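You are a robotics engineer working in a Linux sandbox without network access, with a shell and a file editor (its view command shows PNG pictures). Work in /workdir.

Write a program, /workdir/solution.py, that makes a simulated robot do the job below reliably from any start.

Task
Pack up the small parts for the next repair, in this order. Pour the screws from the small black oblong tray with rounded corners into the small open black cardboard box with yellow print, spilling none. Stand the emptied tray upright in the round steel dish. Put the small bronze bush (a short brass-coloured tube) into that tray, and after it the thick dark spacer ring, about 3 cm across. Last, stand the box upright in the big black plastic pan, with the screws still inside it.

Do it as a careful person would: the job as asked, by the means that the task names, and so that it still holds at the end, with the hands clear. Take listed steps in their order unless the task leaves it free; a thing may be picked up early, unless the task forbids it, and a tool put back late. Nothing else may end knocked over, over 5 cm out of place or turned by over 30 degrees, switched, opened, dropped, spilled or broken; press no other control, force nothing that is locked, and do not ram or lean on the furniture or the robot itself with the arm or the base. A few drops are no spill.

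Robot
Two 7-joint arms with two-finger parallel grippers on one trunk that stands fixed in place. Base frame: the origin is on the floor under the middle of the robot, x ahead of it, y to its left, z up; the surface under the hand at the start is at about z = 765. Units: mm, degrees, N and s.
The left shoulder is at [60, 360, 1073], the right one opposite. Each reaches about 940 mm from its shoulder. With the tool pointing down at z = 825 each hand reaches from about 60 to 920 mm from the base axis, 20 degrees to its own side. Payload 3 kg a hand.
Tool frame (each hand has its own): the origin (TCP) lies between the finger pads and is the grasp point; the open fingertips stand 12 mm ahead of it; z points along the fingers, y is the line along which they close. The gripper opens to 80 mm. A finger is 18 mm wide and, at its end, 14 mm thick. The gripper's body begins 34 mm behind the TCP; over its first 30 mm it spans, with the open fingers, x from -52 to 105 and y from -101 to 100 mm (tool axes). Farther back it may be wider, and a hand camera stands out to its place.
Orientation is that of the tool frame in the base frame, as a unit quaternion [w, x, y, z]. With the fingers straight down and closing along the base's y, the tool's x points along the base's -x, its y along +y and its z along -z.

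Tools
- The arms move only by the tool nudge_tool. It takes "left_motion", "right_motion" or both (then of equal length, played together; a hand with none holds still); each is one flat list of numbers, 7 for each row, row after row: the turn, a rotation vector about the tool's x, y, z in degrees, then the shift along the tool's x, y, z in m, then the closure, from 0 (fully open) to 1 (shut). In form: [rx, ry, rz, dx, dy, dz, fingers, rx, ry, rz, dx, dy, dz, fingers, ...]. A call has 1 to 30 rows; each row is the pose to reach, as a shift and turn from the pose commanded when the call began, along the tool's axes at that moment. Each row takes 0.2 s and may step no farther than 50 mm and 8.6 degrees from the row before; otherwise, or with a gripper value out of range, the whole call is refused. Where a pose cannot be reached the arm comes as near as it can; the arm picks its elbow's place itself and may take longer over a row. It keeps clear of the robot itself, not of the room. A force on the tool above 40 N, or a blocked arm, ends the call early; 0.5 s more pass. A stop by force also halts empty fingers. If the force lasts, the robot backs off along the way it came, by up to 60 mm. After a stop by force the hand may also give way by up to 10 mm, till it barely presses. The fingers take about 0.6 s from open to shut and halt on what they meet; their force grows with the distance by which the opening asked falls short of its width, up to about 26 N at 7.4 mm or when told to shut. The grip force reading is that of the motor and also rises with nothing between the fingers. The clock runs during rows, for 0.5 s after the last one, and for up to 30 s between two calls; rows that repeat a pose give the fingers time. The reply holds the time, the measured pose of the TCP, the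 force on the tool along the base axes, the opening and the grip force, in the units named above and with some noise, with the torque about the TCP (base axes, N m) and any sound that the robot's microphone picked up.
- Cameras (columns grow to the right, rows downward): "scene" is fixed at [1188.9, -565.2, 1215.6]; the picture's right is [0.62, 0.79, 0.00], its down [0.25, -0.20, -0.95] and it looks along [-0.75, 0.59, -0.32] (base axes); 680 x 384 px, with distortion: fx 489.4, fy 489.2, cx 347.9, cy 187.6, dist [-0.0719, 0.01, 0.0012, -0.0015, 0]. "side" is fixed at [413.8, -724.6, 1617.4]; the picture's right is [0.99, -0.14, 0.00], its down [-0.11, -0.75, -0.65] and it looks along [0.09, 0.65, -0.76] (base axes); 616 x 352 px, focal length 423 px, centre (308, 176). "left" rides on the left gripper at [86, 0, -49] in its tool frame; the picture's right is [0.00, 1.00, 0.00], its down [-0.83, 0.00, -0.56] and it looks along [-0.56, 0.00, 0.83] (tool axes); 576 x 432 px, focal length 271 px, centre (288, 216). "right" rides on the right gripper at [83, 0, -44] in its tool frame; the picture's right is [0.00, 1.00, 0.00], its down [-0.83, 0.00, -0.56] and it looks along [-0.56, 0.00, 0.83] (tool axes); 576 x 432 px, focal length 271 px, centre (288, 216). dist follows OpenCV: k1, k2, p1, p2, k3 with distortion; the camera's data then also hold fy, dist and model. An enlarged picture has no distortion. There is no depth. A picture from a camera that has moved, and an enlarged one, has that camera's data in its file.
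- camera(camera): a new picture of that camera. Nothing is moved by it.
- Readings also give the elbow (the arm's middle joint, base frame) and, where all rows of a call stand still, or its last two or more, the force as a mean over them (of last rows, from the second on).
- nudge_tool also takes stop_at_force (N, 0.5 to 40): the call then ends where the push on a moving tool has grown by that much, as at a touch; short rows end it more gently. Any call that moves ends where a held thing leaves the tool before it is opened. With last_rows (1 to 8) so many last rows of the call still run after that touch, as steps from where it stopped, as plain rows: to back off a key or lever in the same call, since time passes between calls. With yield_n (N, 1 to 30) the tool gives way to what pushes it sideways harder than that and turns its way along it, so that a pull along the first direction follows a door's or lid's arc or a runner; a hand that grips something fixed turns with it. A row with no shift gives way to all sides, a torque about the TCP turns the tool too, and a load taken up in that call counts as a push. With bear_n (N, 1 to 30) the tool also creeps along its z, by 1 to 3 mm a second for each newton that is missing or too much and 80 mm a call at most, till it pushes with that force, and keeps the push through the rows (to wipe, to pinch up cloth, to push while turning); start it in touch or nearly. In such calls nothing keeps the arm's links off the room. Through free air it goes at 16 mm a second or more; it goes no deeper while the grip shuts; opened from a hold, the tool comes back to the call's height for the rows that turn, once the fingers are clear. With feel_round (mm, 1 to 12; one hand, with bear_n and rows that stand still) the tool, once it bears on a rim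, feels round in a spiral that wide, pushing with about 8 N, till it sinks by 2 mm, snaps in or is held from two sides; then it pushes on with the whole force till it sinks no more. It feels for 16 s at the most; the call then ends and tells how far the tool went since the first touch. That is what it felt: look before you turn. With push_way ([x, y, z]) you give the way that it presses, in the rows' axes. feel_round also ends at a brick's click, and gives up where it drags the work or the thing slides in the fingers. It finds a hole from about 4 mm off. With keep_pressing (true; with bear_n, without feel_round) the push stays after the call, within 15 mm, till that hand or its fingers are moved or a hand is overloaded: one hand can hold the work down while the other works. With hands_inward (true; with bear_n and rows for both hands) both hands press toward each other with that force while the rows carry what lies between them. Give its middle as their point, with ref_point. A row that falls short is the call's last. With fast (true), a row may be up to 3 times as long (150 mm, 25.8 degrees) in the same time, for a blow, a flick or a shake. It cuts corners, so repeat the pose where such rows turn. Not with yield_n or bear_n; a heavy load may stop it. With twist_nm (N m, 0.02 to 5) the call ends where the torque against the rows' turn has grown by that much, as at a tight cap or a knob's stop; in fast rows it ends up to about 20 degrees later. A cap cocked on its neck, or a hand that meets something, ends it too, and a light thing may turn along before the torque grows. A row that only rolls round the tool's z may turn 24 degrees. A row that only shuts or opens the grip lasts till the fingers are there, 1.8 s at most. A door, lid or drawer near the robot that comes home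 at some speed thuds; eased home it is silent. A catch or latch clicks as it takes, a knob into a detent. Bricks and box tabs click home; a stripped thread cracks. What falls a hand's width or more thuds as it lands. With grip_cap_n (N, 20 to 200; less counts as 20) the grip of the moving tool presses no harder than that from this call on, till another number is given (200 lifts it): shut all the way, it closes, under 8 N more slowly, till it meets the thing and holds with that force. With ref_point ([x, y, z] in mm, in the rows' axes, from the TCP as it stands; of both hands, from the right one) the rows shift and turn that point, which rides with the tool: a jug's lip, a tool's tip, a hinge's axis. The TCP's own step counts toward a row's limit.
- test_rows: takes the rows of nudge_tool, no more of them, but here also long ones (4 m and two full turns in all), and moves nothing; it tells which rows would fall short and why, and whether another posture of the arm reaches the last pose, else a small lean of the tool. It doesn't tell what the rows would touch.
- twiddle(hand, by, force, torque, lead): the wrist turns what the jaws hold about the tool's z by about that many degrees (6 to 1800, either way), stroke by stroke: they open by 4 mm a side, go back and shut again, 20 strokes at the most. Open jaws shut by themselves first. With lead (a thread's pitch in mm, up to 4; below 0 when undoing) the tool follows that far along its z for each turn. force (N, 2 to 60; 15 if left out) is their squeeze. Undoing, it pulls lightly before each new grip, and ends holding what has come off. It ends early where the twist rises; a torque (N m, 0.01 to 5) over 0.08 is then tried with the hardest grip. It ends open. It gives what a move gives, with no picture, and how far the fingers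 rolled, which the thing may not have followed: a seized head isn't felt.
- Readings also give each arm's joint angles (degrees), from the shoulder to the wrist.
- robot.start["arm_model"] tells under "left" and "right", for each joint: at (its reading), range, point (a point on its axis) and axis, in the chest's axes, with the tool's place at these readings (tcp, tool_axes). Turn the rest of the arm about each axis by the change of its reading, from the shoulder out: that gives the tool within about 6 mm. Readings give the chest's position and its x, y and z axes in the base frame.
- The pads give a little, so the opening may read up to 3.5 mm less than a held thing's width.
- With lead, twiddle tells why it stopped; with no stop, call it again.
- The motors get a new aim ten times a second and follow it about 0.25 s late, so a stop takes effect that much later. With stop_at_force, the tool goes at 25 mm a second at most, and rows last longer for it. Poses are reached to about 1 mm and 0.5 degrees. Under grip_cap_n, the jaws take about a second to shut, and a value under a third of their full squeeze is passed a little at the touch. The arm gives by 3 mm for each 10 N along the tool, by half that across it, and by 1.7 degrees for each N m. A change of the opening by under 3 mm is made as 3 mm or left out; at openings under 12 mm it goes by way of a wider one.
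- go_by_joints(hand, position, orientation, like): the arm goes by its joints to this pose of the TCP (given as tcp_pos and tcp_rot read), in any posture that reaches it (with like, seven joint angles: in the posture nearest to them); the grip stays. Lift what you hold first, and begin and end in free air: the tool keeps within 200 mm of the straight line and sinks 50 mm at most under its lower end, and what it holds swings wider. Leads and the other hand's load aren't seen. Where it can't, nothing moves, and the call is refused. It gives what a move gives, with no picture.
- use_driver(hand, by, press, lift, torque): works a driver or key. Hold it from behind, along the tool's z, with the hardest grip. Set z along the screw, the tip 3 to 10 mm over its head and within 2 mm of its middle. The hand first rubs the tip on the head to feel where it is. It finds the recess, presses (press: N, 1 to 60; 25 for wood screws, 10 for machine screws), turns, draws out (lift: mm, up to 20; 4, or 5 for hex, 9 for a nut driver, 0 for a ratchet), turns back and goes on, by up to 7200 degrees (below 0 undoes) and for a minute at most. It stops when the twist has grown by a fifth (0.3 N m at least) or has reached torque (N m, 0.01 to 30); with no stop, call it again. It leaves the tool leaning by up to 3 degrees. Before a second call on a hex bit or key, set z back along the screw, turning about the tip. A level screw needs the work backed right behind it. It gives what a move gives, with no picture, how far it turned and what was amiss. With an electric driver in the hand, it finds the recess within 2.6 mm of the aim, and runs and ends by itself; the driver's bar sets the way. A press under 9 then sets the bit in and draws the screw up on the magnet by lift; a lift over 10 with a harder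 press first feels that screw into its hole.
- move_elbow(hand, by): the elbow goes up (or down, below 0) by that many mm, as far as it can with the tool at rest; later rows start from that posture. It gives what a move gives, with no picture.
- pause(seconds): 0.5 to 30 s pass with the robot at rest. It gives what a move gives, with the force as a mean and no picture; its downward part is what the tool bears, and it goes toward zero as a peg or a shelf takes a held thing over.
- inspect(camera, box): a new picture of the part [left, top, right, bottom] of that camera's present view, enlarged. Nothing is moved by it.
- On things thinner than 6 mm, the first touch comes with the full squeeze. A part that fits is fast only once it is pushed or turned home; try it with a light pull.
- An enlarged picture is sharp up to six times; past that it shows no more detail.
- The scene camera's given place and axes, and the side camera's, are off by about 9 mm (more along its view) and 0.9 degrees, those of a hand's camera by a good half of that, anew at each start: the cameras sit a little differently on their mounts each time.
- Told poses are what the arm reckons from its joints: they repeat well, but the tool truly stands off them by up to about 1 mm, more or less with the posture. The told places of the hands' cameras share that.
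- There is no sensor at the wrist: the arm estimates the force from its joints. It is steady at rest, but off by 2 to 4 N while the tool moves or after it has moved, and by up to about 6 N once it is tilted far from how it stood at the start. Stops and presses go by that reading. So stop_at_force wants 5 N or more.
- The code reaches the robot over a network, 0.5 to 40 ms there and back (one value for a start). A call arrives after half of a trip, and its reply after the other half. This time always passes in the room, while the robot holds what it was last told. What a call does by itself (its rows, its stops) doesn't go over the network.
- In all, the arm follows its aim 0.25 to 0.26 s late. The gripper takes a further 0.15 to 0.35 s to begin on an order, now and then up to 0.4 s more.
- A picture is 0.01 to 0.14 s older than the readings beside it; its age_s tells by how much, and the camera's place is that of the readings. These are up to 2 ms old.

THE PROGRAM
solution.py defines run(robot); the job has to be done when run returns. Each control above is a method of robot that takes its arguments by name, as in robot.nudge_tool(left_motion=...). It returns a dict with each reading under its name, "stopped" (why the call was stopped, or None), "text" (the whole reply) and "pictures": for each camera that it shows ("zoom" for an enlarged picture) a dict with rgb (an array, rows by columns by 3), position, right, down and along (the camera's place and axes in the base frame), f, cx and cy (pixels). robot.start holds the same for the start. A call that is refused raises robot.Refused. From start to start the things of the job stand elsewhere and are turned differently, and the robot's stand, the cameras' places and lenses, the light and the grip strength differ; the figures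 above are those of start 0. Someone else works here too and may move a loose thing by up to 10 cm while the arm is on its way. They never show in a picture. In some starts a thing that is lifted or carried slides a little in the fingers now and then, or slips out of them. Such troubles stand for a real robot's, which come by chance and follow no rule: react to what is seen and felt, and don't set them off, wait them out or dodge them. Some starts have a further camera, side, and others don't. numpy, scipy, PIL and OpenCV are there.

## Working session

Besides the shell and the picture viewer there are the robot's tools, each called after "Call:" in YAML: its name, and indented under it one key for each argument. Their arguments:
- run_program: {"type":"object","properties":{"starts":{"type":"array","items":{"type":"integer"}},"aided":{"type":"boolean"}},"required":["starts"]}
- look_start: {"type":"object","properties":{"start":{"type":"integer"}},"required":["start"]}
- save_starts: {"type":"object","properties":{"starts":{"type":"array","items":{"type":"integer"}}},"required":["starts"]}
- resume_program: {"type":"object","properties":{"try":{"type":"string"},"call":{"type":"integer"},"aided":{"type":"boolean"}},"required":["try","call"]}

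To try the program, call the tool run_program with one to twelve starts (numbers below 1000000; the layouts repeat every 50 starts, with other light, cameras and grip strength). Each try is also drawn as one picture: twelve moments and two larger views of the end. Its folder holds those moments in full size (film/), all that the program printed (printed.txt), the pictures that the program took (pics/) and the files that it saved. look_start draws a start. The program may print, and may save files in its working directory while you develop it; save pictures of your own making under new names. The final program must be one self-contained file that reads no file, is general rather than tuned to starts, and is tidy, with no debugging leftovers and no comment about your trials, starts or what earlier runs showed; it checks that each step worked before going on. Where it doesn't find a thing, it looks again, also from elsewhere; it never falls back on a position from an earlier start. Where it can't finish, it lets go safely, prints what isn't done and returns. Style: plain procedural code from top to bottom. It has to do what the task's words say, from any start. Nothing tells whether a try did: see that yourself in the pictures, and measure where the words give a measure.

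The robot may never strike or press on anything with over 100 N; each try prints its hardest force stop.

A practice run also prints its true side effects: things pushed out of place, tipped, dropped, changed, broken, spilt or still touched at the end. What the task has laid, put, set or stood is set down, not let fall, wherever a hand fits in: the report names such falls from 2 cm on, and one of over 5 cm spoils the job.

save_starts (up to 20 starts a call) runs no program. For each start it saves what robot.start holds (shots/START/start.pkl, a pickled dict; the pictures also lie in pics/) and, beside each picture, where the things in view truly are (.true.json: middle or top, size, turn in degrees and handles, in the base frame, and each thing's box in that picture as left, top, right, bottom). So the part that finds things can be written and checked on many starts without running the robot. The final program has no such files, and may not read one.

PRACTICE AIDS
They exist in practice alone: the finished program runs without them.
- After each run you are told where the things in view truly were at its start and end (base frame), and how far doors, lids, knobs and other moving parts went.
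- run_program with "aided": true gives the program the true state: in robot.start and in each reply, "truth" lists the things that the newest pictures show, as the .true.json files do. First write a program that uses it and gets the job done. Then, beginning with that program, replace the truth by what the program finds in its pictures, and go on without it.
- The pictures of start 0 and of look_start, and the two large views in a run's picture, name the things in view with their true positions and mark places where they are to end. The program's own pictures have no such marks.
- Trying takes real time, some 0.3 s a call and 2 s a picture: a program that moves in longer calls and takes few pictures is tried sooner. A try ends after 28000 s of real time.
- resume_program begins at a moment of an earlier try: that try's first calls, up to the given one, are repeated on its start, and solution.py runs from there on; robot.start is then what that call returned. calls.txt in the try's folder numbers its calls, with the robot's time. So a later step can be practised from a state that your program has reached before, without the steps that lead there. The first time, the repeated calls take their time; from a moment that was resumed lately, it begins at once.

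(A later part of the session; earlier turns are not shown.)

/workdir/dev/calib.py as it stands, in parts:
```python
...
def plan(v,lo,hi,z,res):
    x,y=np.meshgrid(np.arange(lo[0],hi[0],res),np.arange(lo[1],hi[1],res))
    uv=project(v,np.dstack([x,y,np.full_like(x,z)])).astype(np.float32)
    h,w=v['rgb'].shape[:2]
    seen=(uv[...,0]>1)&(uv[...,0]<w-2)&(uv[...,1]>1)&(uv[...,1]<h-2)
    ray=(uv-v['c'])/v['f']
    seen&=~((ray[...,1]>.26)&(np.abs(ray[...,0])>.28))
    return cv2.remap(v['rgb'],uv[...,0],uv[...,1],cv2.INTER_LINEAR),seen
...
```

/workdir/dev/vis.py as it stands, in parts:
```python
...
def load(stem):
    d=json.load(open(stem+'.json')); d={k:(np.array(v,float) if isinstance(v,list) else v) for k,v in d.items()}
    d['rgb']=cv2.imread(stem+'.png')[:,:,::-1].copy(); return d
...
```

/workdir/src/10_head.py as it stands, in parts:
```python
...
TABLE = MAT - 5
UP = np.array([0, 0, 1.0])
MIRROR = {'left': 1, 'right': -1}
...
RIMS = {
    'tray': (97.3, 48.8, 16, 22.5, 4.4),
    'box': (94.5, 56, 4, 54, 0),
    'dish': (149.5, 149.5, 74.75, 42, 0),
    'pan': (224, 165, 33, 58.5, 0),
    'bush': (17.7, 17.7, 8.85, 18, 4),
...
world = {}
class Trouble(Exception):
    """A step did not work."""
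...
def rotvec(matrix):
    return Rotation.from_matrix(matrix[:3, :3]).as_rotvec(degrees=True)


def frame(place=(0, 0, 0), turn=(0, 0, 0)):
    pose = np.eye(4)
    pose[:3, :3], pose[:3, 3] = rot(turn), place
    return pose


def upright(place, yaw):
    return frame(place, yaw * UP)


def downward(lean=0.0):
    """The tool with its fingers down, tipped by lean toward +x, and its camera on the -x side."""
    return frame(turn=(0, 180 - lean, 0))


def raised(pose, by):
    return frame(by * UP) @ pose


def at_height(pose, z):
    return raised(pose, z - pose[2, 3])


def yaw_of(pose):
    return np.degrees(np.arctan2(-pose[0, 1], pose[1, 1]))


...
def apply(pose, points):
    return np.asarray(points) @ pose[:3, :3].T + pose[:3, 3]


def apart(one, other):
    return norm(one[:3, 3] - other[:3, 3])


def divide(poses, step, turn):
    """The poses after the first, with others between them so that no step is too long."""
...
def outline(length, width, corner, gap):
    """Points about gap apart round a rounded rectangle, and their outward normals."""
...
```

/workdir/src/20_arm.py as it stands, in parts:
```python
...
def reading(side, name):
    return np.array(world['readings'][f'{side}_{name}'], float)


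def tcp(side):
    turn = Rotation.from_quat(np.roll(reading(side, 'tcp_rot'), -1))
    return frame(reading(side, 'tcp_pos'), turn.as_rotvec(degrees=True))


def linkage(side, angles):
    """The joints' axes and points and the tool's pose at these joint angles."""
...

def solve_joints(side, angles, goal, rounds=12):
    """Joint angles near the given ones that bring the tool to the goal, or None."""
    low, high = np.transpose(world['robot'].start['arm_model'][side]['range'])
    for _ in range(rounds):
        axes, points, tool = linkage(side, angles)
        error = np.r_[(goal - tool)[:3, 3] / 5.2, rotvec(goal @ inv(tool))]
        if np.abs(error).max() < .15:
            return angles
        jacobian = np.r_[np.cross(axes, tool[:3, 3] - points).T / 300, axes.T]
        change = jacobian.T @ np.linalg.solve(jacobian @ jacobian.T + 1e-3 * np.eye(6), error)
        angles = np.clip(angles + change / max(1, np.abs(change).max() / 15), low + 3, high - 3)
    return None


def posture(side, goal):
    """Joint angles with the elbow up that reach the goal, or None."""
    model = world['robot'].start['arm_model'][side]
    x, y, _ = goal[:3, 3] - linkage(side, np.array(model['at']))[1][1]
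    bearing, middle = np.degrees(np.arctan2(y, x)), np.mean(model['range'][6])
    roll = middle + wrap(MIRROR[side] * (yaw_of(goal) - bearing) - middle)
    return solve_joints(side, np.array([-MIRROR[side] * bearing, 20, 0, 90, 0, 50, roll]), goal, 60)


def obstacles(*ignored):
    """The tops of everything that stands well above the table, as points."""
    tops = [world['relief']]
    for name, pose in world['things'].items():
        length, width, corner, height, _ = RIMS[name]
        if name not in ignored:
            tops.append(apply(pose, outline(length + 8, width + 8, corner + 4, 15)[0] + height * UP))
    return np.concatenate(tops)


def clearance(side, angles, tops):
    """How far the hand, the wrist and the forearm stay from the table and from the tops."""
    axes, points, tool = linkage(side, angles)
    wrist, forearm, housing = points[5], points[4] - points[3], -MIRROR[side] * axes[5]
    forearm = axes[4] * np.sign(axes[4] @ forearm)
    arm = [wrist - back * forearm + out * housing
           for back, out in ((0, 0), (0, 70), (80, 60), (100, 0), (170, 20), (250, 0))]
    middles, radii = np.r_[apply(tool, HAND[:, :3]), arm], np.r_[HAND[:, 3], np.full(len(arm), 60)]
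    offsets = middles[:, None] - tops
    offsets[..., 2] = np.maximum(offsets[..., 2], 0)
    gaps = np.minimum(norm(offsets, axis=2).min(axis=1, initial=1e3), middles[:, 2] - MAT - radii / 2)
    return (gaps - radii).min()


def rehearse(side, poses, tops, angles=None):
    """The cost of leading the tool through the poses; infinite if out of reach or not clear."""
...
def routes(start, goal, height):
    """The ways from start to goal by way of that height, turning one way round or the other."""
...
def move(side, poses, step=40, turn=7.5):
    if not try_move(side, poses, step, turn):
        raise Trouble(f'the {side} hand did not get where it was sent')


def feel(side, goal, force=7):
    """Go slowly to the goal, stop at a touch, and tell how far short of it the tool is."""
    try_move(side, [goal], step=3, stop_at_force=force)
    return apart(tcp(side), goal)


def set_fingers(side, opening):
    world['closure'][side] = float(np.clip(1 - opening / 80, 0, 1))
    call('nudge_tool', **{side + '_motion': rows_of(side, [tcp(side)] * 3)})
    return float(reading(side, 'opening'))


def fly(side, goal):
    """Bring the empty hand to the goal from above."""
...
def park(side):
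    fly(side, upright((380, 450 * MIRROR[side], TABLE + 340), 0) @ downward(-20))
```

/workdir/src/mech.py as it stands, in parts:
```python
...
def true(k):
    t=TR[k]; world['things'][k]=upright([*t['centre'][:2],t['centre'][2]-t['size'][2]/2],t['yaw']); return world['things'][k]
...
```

```bash
cd /workdir
python - <<'EOF'
import re
s=open('src/10_head.py').read()
s=s.replace("    return Rotation.from_matrix(matrix[:3, :3]).as_rotvec(degrees=True)","    return np.degrees(cv2.Rodrigues(np.array(matrix[:3, :3]))[0].ravel())")
open('src/10_head.py','w').write(s)
s=open('src/20_arm.py').read()
s=s.replace("""    tops = [world['relief']]
""","""    column = outline(170, 170, 85, 30)[0]
    tops = [world['relief']] + [column + shoulder(side) + 100 * UP for side in MIRROR]
""")
s=s.replace('''def solve_joints(''','''def shoulder(side):
    start = world['robot'].start
    return start['chest position'] + np.array(start['arm_model'][side]['point'][1])


def solve_joints(''')
s=s.replace("""    x, y, _ = goal[:3, 3] - linkage(side, np.array(model['at']))[1][1]
""","""    x, y, _ = apply(goal, -200 * UP) - shoulder(side)
""")
s=s.replace("np.degrees(np.arctan2(y, x)), np.mean(model['range'][6])","np.degrees(np.arctan2(y, x)), np.mean(model['range'][6])")
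s=s.replace("np.array([-MIRROR[side] * bearing, 20, 0, 90, 0, 50, roll]), goal, 60)","np.array([-MIRROR[side] * bearing, 10, 0, 110, 0, 50, roll]), goal, 30)")
s=s.replace("upright((380, 450 * MIRROR[side], TABLE + 340), 0) @ downward(-20)","upright((350, 640 * MIRROR[side], TABLE + 420), 40 * MIRROR[side]) @ downward()")
open('src/20_arm.py','w').write(s)
EOF
cat > dev/off.py <<'EOF'
import pickle,json,glob,sys,time
NAMES={'tray':'screw tray','box':'box of wood screws','dish':'steel parts dish','pan':'drain pan','ring':'spacer ring','bush':'bronze bush'}
def setup(s,jit=0,seed=0):
    st=pickle.load(open(f'shots/{s}/start.pkl','rb')); T={}
    for f in glob.glob(f'shots/{s}/pics/*.true.json'):
        for t in json.load(open(f))['things']: T.setdefault(t['name'],t)
    class R: start=st
    th={k:upright([*T[n]['centre'][:2],T[n]['foot_top_z'][0]],T[n]['yaw']) for k,n in NAMES.items()}
    c=th['tray'][:3,3]+[-270,237,0]
    rng=np.random.default_rng(s*100+seed)
    if jit:
        rad={'tray':50,'box':60,'dish':78,'pan':115,'ring':25,'bush':15}
        for k in ('box','dish','pan','ring','bush'):
            for _ in range(50):
                a=rng.uniform(0,6.28); p=th[k][:3,3]+jit*np.array([np.cos(a),np.sin(a),0])
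                if 200+rad[k]*.6<p[0]<c[0]-60 and abs(p[1])<600 and all(norm(p-th[o][:3,3])>rad[k]+rad[o]+20 for o in th if o!=k): th[k][:3,3]=p; break
    world.update(robot=R,readings=dict(st),closure={'left':0.,'right':0.},things=th,relief=np.array([[c[0]+r*np.cos(a),c[1]+r*np.sin(a),885] for r in(0,35,70) for a in np.arange(0,6.28,.3)]))
    return th
EOF
cat > dev/plan_pour.py <<'EOF'
exec(open('src/10_head.py').read()+open('src/20_arm.py').read()+open('dev/off.py').read())
def pouring(box,heading,hold,angles):
    return [upright(box[:3,3]+(54+20+22*max(0,np.cos(np.radians(a))))*UP,heading)@frame((-6,0,0),(0,a,0))@frame((-45,0,-22))@inv(hold) for a in angles]
def trace(side,poses,tops,q):
    room=99
    for i,p in enumerate(divide([linkage(side,q)[2]]+poses,60,16)):
        q1=solve_joints(side,q,p)
        if q1 is None:
            lo,hi=np.transpose(world['robot'].start['arm_model'][side]['range']); return None,'j%d'%(np.minimum(q-lo,hi-q).argmin()+1)
        q=q1; room=min(room,clearance(side,q,tops))
    return q,room
grasp=frame((-34,21.5,28),(0,0,180))@downward(-37); hold=inv(grasp)
for s in map(int,sys.argv[1:]):
    th=setup(s); side='left'; h=th['tray']@frame((-25,0,60))@grasp; q0=posture(side,h); tops=obstacles('tray'); out=[]
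    az=np.degrees(np.arctan2(*(th['box'][:3,3]-shoulder(side))[1::-1]))
    for rel in range(-180,180,20):
        P=pouring(th['box'],az+rel,hold,range(0,126,25)); r=[]
        for w in routes(h,P[0],P[0][2,3]+10):
            q,a=trace(side,w,tops,q0)
            if q is None: r.append((-999,a+'c')); continue
            q,b=trace(side,P,tops,q); r.append((-500,b) if q is None else (min(a,b),'%d'%min(a,b)+'c'*int(a<b)))
        out.append(max(r)[1])
    print('%2d'%s,'%4d'%norm((th['box'][:3,3]-shoulder(side))[:2]),' '.join('%4s'%o for o in out))
EOF
echo "        $(seq -180 20 160 | xargs printf '%4s ')"; time python dev/plan_pour.py 0 1 2 3 4 5 6 8 12 15 16 18 20 29 42 49
```

```text
        -180 -160 -140 -120 -100  -80  -60  -40  -20    0   20   40   60   80  100  120  140  160 
 0  439   j1   j1   j1   j1   j2   -2    0    9  j7c  j6c  j6c  j6c  j6c  j1c   -5    9   -4   j4
 1  575   j5  j7c  j7c  j7c   j2   j2   j2   j7   j7  j6c  j6c   j2    9    9    9    9    9   j5
 2  454   j1   j1   j1   j1   j1   j2  -56  -37  j7c  j6c  j6c  j6c  j6c  j1c  j7c   1c   j1   j1
 3  637  j7c  j7c  j7c  j7c  j7c  j7c  j7c  j7c   j7   j7   j7   j2   j2    9  -35  -32  j7c  j7c
 4  584  j7c  j7c  j7c  j7c  j7c   j2   j2   j7   j7  j6c   j7   j2    9    9    9   -3    0   j5
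 5  512   j5   j5   j6   j2   j2    0    3   j7   j7  j6c  j6c  j6c    9    9   -9    9    9   j5
 6  575   j5  j7c  j7c  j7c  j7c  j7c   j2   j7   j7  j6c  j6c   j2    9    9  -24    1  -13   j5
 8  525   j1   j1   j6   j2   j2  -31   j2   j7   j7  j6c  j6c  j6c  j1c    9    0  -12  -7c   j5
12  597  j7c  j7c  j7c  j7c  j7c  j7c  j7c   j7   j7   j7   j7   j2    9    9  -14  -14   -3  j7c
15  660  j7c  j7c  j7c  j7c  j7c  j7c  j7c  j7c   j7   j7   j7   j2   j2    9 -26c -22c  j7c  j7c
16  461   j5   j5   j6   j2   j2   -2    1    9    9  j6c  j6c  j6c    9    9    0    9   -9   j4
18  637  j7c  j7c  j7c  j7c  j7c  j7c  j7c  j7c   j7   j7   j7   j2   j2 -37c  -39 -54c  j7c  j7c
20  701  j7c  j7c  j7c  j7c  j7c  j7c  j7c  j7c   j7   j7   j7   j2   j2 -46c -52c  j7c  j7c  j7c
29  684  j7c  j7c  j7c  j7c  j7c  j7c  j7c  j7c   j7   j7   j2   j2   j4    9    9    9  j7c  j7c
42  674  j7c  j7c  j7c  j7c  j7c  j7c  j7c  j7c   j7   j7   j7   j2   j2  -2c -41c -30c  j7c  j7c
49  590  j7c  j7c  j7c  j7c  j7c  j7c   j2   j7   j7  j6c   j7   j2    9    9    9    9    9   j5
real	0m16.450s
user	0m15.859s
sys	0m0.255s
```

```bash
cd /workdir && cat > dev/plan_pour2.py <<'EOF'
exec(open('dev/plan_pour.py').read().split('for s in map')[0])
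def solve(side,q,goal,q3,rounds=12):
    low, high = np.transpose(world['robot'].start['arm_model'][side]['range']); q=q.copy(); q[2]=q3; free=[0,1,3,4,5,6]
    for _ in range(rounds):
        axes, points, tool = linkage(side, q)
        e = np.r_[(goal - tool)[:3, 3] / 5.2, rotvec(goal @ inv(tool))]
        if np.abs(e).max() < .15: return q
        J = np.r_[np.cross(axes, tool[:3, 3] - points).T / 300, axes.T]; J[:,2]=0
        c = J.T @ np.linalg.solve(J @ J.T + 1e-3 * np.eye(6), e)
        q = np.clip(q + c / max(1, np.abs(c).max() / 15), low + 3, high - 3)
def trace(side,poses,tops,q,q3):
    room=99; rows=divide([linkage(side,q)[2]]+poses,60,16)
    for p,t in zip(rows,np.linspace(q[2],q3,len(rows))):
        q1=solve(side,q,p,t)
        if q1 is None:
            lo,hi=np.transpose(world['robot'].start['arm_model'][side]['range']); return None,'j%d'%(np.minimum(q-lo,hi-q).argmin()+1)
        q=q1; room=min(room,clearance(side,q,tops))
    return q,room
for s in map(int,sys.argv[1:]):
    th=setup(s); side='left'; h=th['tray']@frame((-25,0,60))@grasp; q0=posture(side,h); tops=obstacles('tray')
    az=np.degrees(np.arctan2(*(th['box'][:3,3]-shoulder(side))[1::-1]))
    for q3 in (-40,0,40):
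      out=[]
      for rel in range(-180,180,20):
        P=pouring(th['box'],az+rel,hold,range(0,126,25)); r=[]
        for w in routes(h,P[0],P[0][2,3]+10)[::-1][:1 if rel<-40 else 2]:
            q,a=trace(side,w,tops,q0,q3)
            if q is None: r.append((-999,a+'c')); continue
            q,b=trace(side,P,tops,q,q3); r.append((-500,b) if q is None else (min(a,b),'%d'%min(a,b)+'c'*int(a<b)))
        out.append(max(r)[1])
      print('%2d'%s,'%4d'%q3,' '.join('%4s'%o for o in out))
EOF
echo "        $(seq -180 20 160 | xargs printf '%4s ')"; time python dev/plan_pour2.py 0 2 3 8 18 20 42
```

```text
        -180 -160 -140 -120 -100  -80  -60  -40  -20    0   20   40   60   80  100  120  140  160 
 0  -40  j7c  j7c   j4   j7   j7   j7   j7   j4  j7c  j7c  j7c  j7c  j7c  j7c   -5    9   -4   j4
 0    0  j7c  j7c   j4   j7   j7   j7   j7   j7  j7c  j7c  j7c  j6c    9    0   -5    9   -4   j4
 0   40  j7c  j7c   j4   j7   j7   j7   j7   j4  j7c  j7c  j7c    9    9    0   -5    9   -4    0
 2  -40  j7c  j7c   j4   j7   j7   j7   j7   j7  j7c  j7c  j7c  j7c  j7c  j7c   -1    1    5    8
 2    0  j7c  j7c   j4   j7   j7   j7   j7   j7  j7c  j7c  j7c  j7c  j7c    9   -1   1c   5c    9
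 2   40  j7c  j7c   j7   j7   j7   j7   j7   j7  j7c  j7c  j6c    9    9    9   -1   1c   5c    9
 3  -40  j7c  j2c  j2c  j2c  j2c  j2c  j2c  j7c  j7c  j7c  j7c   j2   j2    9  -35  -32  j7c  j7c
 3    0  j7c  j2c  j2c  j2c  j2c  j2c  j2c  j7c  j7c  j7c   j7   j2   j2    9  -35  -32  j7c  j7c
 3   40  j7c  j2c  j2c  j2c  j2c  j2c  j2c  j7c  j7c   j7   j2   j2   j2    9  -35  -32  j7c  j7c
 8  -40  j7c  j7c   j7   j7   j7   j7   j7   j7  j7c  j7c  j7c  j7c  j7c    9    0  -12   -2    9
 8    0  j7c  j7c   j7   j7   j7   j7   j7   j7  j7c  j7c  j7c  j7c    9    9    0  -12   -2    9
 8   40  j7c  j7c   j7   j7   j7   j7   j7   j4  j7c  j7c  j7c    9    9    9    0  -12   -2    9
18  -40  j7c  j7c  j2c  j2c  j2c  j2c  j2c  j7c  j7c  j7c  j7c   j2   j2  -37  -39  -51  j7c  j7c
18    0  j7c  j7c  j2c  j2c  j2c  j2c  j4c  j7c  j7c  j7c   j7   j2   j2 -37c  -39  -41  j7c  j7c
18   40  j7c  j7c  j2c  j2c  j2c  j2c  j4c  j7c  j7c   j7   j2   j2   j2  -37  -39  -58  j7c  j7c
20  -40  j7c  j7c  j7c  j2c  j2c  j2c  j2c   j7   j7  j7c  j7c  j7c   j2 -46c  -51  j7c  j7c  j7c
20    0  j7c  j7c  j7c  j2c  j2c  j2c  j2c  j7c   j6  j7c  j7c   j2   j2 -46c  -53  j7c  j7c  j7c
20   40  j7c  j7c  j7c  j2c  j2c  j2c  j2c  j7c   j6  j7c   j2   j2   j2 -46c -51c  j7c  j7c  j7c
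42  -40  j7c  j7c  j2c  j2c  j2c  j2c  j2c  j7c  j7c  j7c  j7c  j7c   j2    0  -25  -27  j7c  j7c
42    0  j7c  j7c  j2c  j2c  j2c  j2c  j2c  j7c  j7c  j7c  j7c   j2   j2    0   0c  -13  j7c  j7c
42   40  j7c  j7c  j2c  j2c  j2c  j2c  j2c  j7c  j7c  j7c   j2   j2   j2   0c    9  -1c  j7c  j7c
real	0m13.189s
user	0m12.996s
sys	0m0.132s
```

```bash
cd /workdir && sed -i 's/middles\[:, 2\] - MAT - radii \/ 2)/middles[:, 2] - MAT)/' src/20_arm.py && cat > dev/plan_pour3.py <<'EOF'
exec(open('dev/plan_pour.py').read().split('for s in map')[0])
def pouring(box,h0,h1,hold,angles,gap=20):
    return [upright(box[:3,3]+(54+gap+22*max(0,np.cos(np.radians(a)))+np.interp(a,[0,40,80],[20,20,0]))*UP,np.interp(a,[0,80],[h0,h1]))@frame((-6,0,0),(0,a,0))@frame((-45,0,-22))@inv(hold) for a in angles]
for s in map(int,sys.argv[1:]):
    th=setup(s); side='left'; h=th['tray']@frame((-25,0,60))@grasp; q0=posture(side,h); tops=obstacles('tray'); out=[]
    az=np.degrees(np.arctan2(*(th['box'][:3,3]-shoulder(side))[1::-1])); st={}
    for r0 in (20,50,80,110,140):
        P=pouring(th['box'],az+r0,0,hold,[0])
        q,a=trace(side,routes(h,P[0],P[0][2,3])[0],tops,q0)
        if q is not None: st[r0]=q,a
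    for rel in range(40,320,20):
        r=[(-999,'-')]
        for r0,(q,a) in st.items():
            q,b=trace(side,pouring(th['box'],az+r0,az+rel,hold,range(0,121,20)),tops,q); r.append((-500,b) if q is None else (min(a,b),'%d/%d'%(min(a,b),r0//10)))
        out.append(max(r)[1])
    print('%2d'%s,'%4d'%norm((th['box'][:3,3]-shoulder(side))[:2]),' '.join('%6s'%o for o in out))
EOF
echo "        $(seq 40 20 300 | xargs printf '%6s ')"; time python dev/plan_pour3.py 0 2 3 4 8 12 15 18 19 20 22 42 44
```

```text
            40     60     80    100    120    140    160    180    200    220    240    260    280    300 
 0  439     j1  30/14   4/14   0/14  17/11   1/14     j4     j1     j1     j1     j1     j2  30/11  30/11
 2  454     j1     j1     j1     j1     j1     j1     j1     j1     j1     j1     j1     j1     j2 -50/11
 3  637     j2     j2  30/11 -13/11  -9/11  30/11  30/11     j5     j5     j2     j2     j2     j2     j2
 4  584     j2   30/2  30/14   25/8  13/14   2/14   4/14     j6     j6     j6     j6     j6     j6     j6
 8  525   26/8   30/8   30/8   3/11   -4/8    1/8     j5     j1     j1     j1     j2     j2 -24/14 -19/14
12  597     j2   30/2  30/14    4/5  -5/14   2/14  -5/14     j5     j5     j2     j2     j2     j2     j2
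15  660     j4     j2   30/5   30/5   21/5   30/5   30/2     j5     j5     j2     j2     j2     j2     j2
18  637     j2     j2   30/5   30/5   30/5   24/2    9/5     j5     j5     j2     j2     j2     j2     j2
19  639     j2     j2   30/5   30/5   30/5   23/5 -44/11     j5     j5     j2     j2     j2     j2     j7
20  701     j2     j2   -5/2  -15/2  -26/2  -35/2  -51/8     j5     j5     j2     j2     j2     j2     j7
22  665     j2     j2   30/5   30/5   30/5   30/2    9/5     j5     j5     j2     j2     j2     j2     j2
42  674     j2     j2   30/5   20/5   30/5   30/2  -15/8     j5     j5     j2     j2     j2     j2     j2
44  573     j6   19/8   19/8   19/8   12/8    5/8     j6     j6     j6     j6     j6     j6  -45/8     j6
real	0m21.170s
user	0m21.126s
sys	0m0.115s
```

```bash
cd /workdir
cat > src/40_job.py <<'EOF'

# ---------------------------------------------------------------- picking and putting

def grasps(name):
    """The ways to take a thing: its turn about the vertical, the tool's pose on it, a cost."""
    if name == 'tray':
        return [(turn, frame((-34, 21.5 * wall, 28), 180 * UP) @ downward(-37), 50 * (wall < 0) + turn)
                for turn in (0, 180) for wall in (1, -1)]
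    height, turns = (40, (0, 180)) if name == 'box' else (16.5, range(0, 360, 30))
    return [(turn, frame(height * UP) @ downward(-lean), lean / 5) for turn in turns for lean in (12, 25)]


def hover(name, pose):
    return raised(pose, 62)


def plan_carry(side, angles, goals, tops):
    """The cheapest way to one of the goals, each a cost, the poses to go through and a label."""
    start = linkage(side, angles)[2]
    best = (np.inf, None, None)
    for extra, poses, label in goals:
        for way in routes(start, poses[0], TABLE + 105):
            cost = extra + rehearse(side, way + poses[1:], tops, angles)
            if cost < best[0]:
                best = (cost, way, label)
    return best


def plan_pick(name, goals_for, tops):
    """The hand and grasp that suit both the pick and what follows it."""
    best = (np.inf, None, None, None)
    for side in MIRROR:
        for turn, grasp, extra in grasps(name):
            pose = world['things'][name] @ frame(turn=turn * UP)
            angles = posture(side, hover(name, pose @ grasp))
            if angles is not None:
                cost = extra + rehearse(side, [pose @ grasp], obstacles(name), angles)
                if cost - 65 < best[0]:
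                    cost += plan_carry(side, angles, goals_for(grasp), tops)[0]
                    if cost < best[0]:
                        best = (cost, side, pose, grasp)
    return best


def pick(name, side, pose, grasp):
    opening, width = GRIPS[name]
    park('left' if side == 'right' else 'right')
    world['things'][name] = pose
    set_fingers(side, opening)
    for _ in range(4):
        fly(side, hover(name, pose @ grasp))
        before, pose = pose, locate(name, side)
        if apart(before, pose) < 12:
            break
    move(side, [raised(pose @ grasp, 30)], 15)
    busy(name)
    if feel(side, pose @ grasp) > 2.5:
        raise Trouble(f'the fingers met something on the way to the {name}')
    if abs(set_fingers(side, 0) - width) > 2 + width / 10:
        raise Trouble(f'the fingers did not close on the {name}')
    world['held'][side] = name
    inhand(side, name, 'shut')
    move(side, [raised(pose @ grasp, 12)], 6)
    move(side, [hover(name, pose @ grasp)], 15)
    inhand(side, name, 'lift')


def over(target, place, grasp):
    """The tool's poses above the place, clear of the target's rim, and at it."""
    pose = world['things'][target] if target else np.eye(4)
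    down = pose @ place @ grasp
    return [raised(down, {'tray': 48, 'dish': 50, 'pan': 72, None: 30}[target]), down]


def put(name, side, grasp, target, places):
    for _ in range(4):
        goals = [(cost, over(target, place, grasp), place) for cost, place in places]
        cost, way, place = plan_carry(side, reading(side, 'joint angles'), goals, obstacles(name, target, *INSIDE.get(target, ())))
        if way is None:
            raise Trouble(f'there is no way to carry the {name}')
        move(side, way, 25, 6)
        inhand(side, name, 'carried')
        if target is None or apart(world['things'][target].copy(), locate(target, side)) < 12:
            break
    grasp = measure_grasp(name, side, grasp)
    above, down = over(target, place, grasp)
    move(side, [at_height(down, tcp(side)[2, 3]), raised(down, 24)], 15)
    short = feel(side, raised(down, -4)) - 4
    width = float(reading(side, 'opening'))
    inhand(side, name, 'down %.1f' % short)
    world['held'][side] = None
    set_fingers(side, width + {'tray': 10, 'box': 13}.get(name, 6))
    move(side, [raised(down, 25)], 8)
    move(side, [hover(name, down)], 20)
    busy(None)
    locate(name, side)


def transfer(name, target, places):
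    def goals_for(grasp):
        return [(cost, over(target, place, grasp), place) for cost, place in places]
    cost, side, pose, grasp = plan_pick(name, goals_for, obstacles(name, target, *INSIDE.get(target, ())))
    print(name, side, 'cost %.0f' % cost)
    if side is None:
        raise Trouble(f'there is no way to take the {name}')
    pick(name, side, pose, grasp)
    put(name, side, grasp, target, places)
    return side


def pouring(box, heading, grasp, angles):
    """The tool's poses that tip the tray by these angles, with its far lip over the box."""
    poses = []
    for angle in angles:
        height = RIMS['box'][3] + 16 + np.interp(angle, (0, 40, 90), (35, 30, 0))
        lip = upright(box[:3, 3] + height * UP, heading) @ frame((-6, 0, 0), (0, angle, 0))
        poses.append(lip @ frame((-45, 0, -22)) @ grasp)
    return poses


def pour_goals(box, grasp):
    return [(abs(skew) / 2, pouring(box, yaw_of(box) + across + skew, grasp, range(0, 121, 20)), across + skew)
            for across in (90, 270) for skew in (0, -12, 12, -24, 24)]


def box_places(side, angles, grasp):
    """Free places on the table from which the box can be filled, the nearest first."""
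    box, tops = world['things']['box'], obstacles('box', 'tray')
    spots = [np.array([x, y, TABLE]) for x in range(270, 500, 35) for y in range(-300, 301, 35)]
    spots = [spot for spot in spots if norm((tops - spot)[:, :2], axis=1).min() > 100
             and all(apart(frame(spot), world['things'][name]) > 130 for name in ('bush', 'ring', 'pan'))]
    places = []
    for spot in sorted(spots, key=lambda spot: norm(spot - box[:3, 3])):
        x, y, _ = spot - shoulder(side)
        for swing in (80, 100, 120):
            pose = upright(spot, np.degrees(np.arctan2(y, x)) + swing * MIRROR[side] - 90)
            if 480 < np.hypot(x, y) < 660 and plan_carry(side, angles, pour_goals(pose, grasp)[:1], tops)[0] < -18:
                places += [(0, pose), (0, pose @ frame(turn=180 * UP))]
                break
        if len(places) >= 6:
            break
    return places


def job():
    survey()
    cost, side, pose, grasp = plan_pick('tray', lambda grasp: pour_goals(world['things']['box'], grasp), obstacles('tray'))
    print('pour cost %.0f' % cost)
    if cost > -50:
        side, pose, grasp = 'left', world['things']['tray'], grasps('tray')[0][1]
        places = box_places(side, posture(side, hover('tray', pose @ grasp)), grasp)
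        transfer('box', None, places)
    pick('tray', side, pose, grasp)
    for _ in range(4):
        box = world['things']['box']
        cost, way, turn = plan_carry(side, reading(side, 'joint angles'), pour_goals(box, grasp), obstacles('tray'))
        if way is None:
            raise Trouble('there is no way to pour')
        move(side, way, 25, 6)
        inhand(side, 'tray', 'carried')
        if apart(box, locate('box', side)) < 12:
            break
    box = world['things']['box']
    grasp = measure_grasp('tray', side, grasp)
    a0 = 0
    for a in (90, 100, 106, 112, 120):
        move(side, pouring(box, yaw_of(box) + turn, grasp, np.linspace(a0, a, 4)[1:]), 25, 5 if a < 100 else 1.5)
        a0 = a
        poured(a, upright(box[:3, 3], yaw_of(box) + turn))
    inhand(side, 'tray', 'poured')
    move(side, pouring(box, yaw_of(box) + turn, grasp, range(100, -1, -20)), 25, 7)
    put('tray', side, grasp, 'dish', [(0, upright(14 * UP, turn)) for turn in range(0, 360, 20)])
    side = transfer('bush', 'tray', [(0, upright((16 * end, 0, 2), turn)) for end in (1, -1) for turn in (90, 270)])
    tray = locate('tray', side)
    bush = inv(tray) @ world['things']['bush']
    end = np.sign(bush[0, 3])
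    busy('bush')
    set_fingers(side, 0)
    start = frame(tray[:3, :3] @ (-30 * end, 0, 0)) @ raised(tcp(side), -62)
    move(side, [raised(start, 25)], 15)
    feel(side, start)
    feel(side, frame(tray[:3, :3] @ (26 * end, 0, 0)) @ start)
    move(side, [start, raised(start, 62)], 10)
    transfer('ring', 'tray', [(0, upright((-9.5 * end, 0, 2), turn)) for turn in (90, 270)])
    transfer('box', 'pan', [(abs(skew) / 3, upright(2 * UP, turn + skew)) for turn in (0, 180) for skew in (0, -15, 15)])
    park('left')
    park('right')


GRIPS = {'tray': (13, 3), 'box': (80, 67), 'bush': (40, 17.5), 'ring': (55, 33)}
INSIDE = {'tray': ('dish',), 'dish': ('tray',)}
EOF
cat > src/aid.py <<'EOF'

import time, pickle
NAMES={'tray':'screw tray','box':'box of wood screws','dish':'steel parts dish','pan':'drain pan','ring':'spacer ring','bush':'bronze bush'}
TR={}; LOG=[]; BUSY=set(); LINE=[]
_call=call
def busy(k): BUSY.clear(); BUSY.add(k)
def call(control,**a):
    p0={s:tcp(s)[:3,3] for s in MIRROR}
    r=_call(control,**a)
    if r.get('stopped') and 'as was asked' not in r['stopped']: print('  STOP',control,str(r['stopped'])[:130],r['clock'])
    if 'truth' in r and 'clock' in r:
        LOG.append((control,r['clock'],tcp('left'),tcp('right'),r['left_opening'],r['right_opening'],r['truth'],r['text']))
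        for t in r['truth']:
            for k,n in NAMES.items():
                if t['name']==n:
                    if k in TR and k not in BUSY and norm(np.array(t['centre'])-TR[k]['centre'])>6:
                        c=np.array(TR[k]['centre'])
                        print('  MOVED',k,c,t['centre'],t['yaw']-TR[k]['yaw'],'t',r['clock'],control,[(round(norm(p0[s]-c)),round(norm(tcp(s)[:3,3]-c))) for s in MIRROR])
                    TR[k]=t
    return r
def true(k):
    t=TR[k]; return upright([*t['centre'][:2],t['centre'][2]-t['size'][2]/2],t['yaw'])
def locate(k,side):
    P=true(k); old=world['things'].get(k,P)
    yaw=yaw_of(old) if k in('dish','ring','bush') else yaw_of(old)+(yaw_of(P)-yaw_of(old)+90)%180-90
    world['things'][k]=upright(P[:3,3],yaw); return world['things'][k]
def measure_grasp(k,side,grasp): return grasp
def survey():
    call('pause',seconds=.5)
    for k in NAMES: locate(k,0)
    c=true('tray')[:3,3]+[-270,237,0]; world['relief']=np.array([[c[0]+r*np.cos(a),c[1]+r*np.sin(a),885] for r in(0,35,70) for a in np.arange(0,6.28,.3)])
H={}
def inhand(side,k,tag):
    v=(inv(tcp(side))@np.r_[TR[k]['centre'],1])[:3]
    if tag=='shut': H[k]=v
    if norm(v-H[k])>2.5 or (TR[k]['tilt']>2 and tag!='poured') or tag.startswith('down'): print(' ',k,tag,(v-H[k]).round().astype(int),'tilt',TR[k]['tilt'])
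def screws(rel):
    return [apply(inv(rel),t['centre']).round().astype(int).tolist() for t in world['readings']['truth'] if t['name']=='screw']
def poured(a,rel):
    LINE.append((a,screws(rel)))
    if a==120: print('  left at',[next((b for b,s in LINE if s[i][2]<50),0) for i in range(len(LINE[0][1]))],screws(rel))
_pick=pick
def pick(name,*a):
    _pick(name,*a)
    if name=='tray': call('camera',camera='side' if 'side' in world['robot'].start['pictures'] else 'scene'); call('camera',camera='left')
def run(robot):
    world.update(robot=robot,readings=robot.start,closure={'left':0.,'right':0.},things={},held={})
    try: job()
    except Trouble as e:
        print('TROUBLE',e); call('pause',seconds=1); print([(k,TR[k]['centre'],TR[k]['tilt']) for k in BUSY if k],[tcp(s)[:3,3].round() for s in MIRROR])
    rel=lambda a,b:(apply(inv(true(b)),TR[a]['centre']).round().astype(int).tolist(),TR[a]['tilt'])
    print('END',rel('tray','dish'),rel('bush','tray'),rel('ring','tray'),rel('box','pan'))
    pickle.dump(LOG,open('log.pkl','wb'))
EOF
cat src/10_head.py src/20_arm.py src/40_job.py src/aid.py > solution.py
cat > dev/plan_all.py <<'EOF'
exec(open('src/10_head.py').read()+open('src/20_arm.py').read()+open('src/40_job.py').read()+open('dev/off.py').read())
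for s in range(int(sys.argv[1]),int(sys.argv[2])):
    th=setup(s); t=time.time()
    cost, side, pose, grasp = plan_pick('tray', lambda grasp: pour_goals(th['box'], grasp), obstacles('tray')); out=['%2d %4.0f'%(s,cost)]
    if cost>-50:
        side, pose, grasp = 'left', th['tray'], grasps('tray')[0][1]
        places = box_places(side, posture(side, hover('tray', pose @ grasp)), grasp)
        c=plan_pick('box',lambda g:[(c, over(None,p,g),p) for c,p in places],obstacles('box')); out.append('reloc %d %s %.0f'%(len(places),c[1],c[0]))
        if places: out.append('%.0fmm'%apart(th['box'],places[0][1]))
    print(*out,'%.0fs'%(time.time()-t),end=' | ')
EOF
python dev/plan_all.py 0 25 & python dev/plan_all.py 25 50; wait
```

```text
25  -69 2s | 26  -62 1s | 27  -56 1s | 28  -49 reloc 6 right -125 9mm 2s | 29  inf reloc 6 left -126 37mm 2s | 30    6 reloc 6 left -99 112mm 2s | 31  inf reloc 6 right -125 85mm 2s | 32  -61 1s | 33  -64 2s | 34  -40 reloc 6 left -125 21mm 3s | 35  -42 reloc 6 left -126 169mm 2s | 36  -63 0s | 37  -64 1s | 38  -67 1s | 39  -62 2s | 40  -55 1s | 41  inf reloc 0 None inf 2s | 42  inf reloc 6 left -126 86mm 3s | 43  -69 2s | 44  -54 2s | 45  -46 reloc 6 left -126 16mm 2s | 46  -23 reloc 6 left -126 17mm 3s | 47  -62 0s | 48  -47 reloc 6 left -126 11mm 2s | 49  -58 1s |  0  -60 1s |  1  -63 1s |  2  -10 reloc 4 left -125 194mm 3s |  3  -62 0s |  4  -47 reloc 6 right -126 56mm 3s |  5  -61 1s |  6  -42 reloc 2 right -116 25mm 2s |  7  -50 1s |  8  -50 reloc 6 left -126 6mm 2s |  9  inf reloc 4 right -125 144mm 2s | 10  -60 1s | 11  inf reloc 4 left -125 63mm 1s | 12  -67 0s | 13  -52 1s | 14   -5 reloc 6 left -125 4mm 2s | 15  -87 2s | 16  -59 1s | 17  inf reloc 6 left -125 42mm 4s | 18  inf reloc 6 left -127 67mm 3s | 19  -51 1s | 20  inf reloc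 6 left -111 161mm 3s | 21  -59 1s | 22  inf reloc 6 left -126 55mm 2s | 23  -58 1s | 24  -58 1s | 
```

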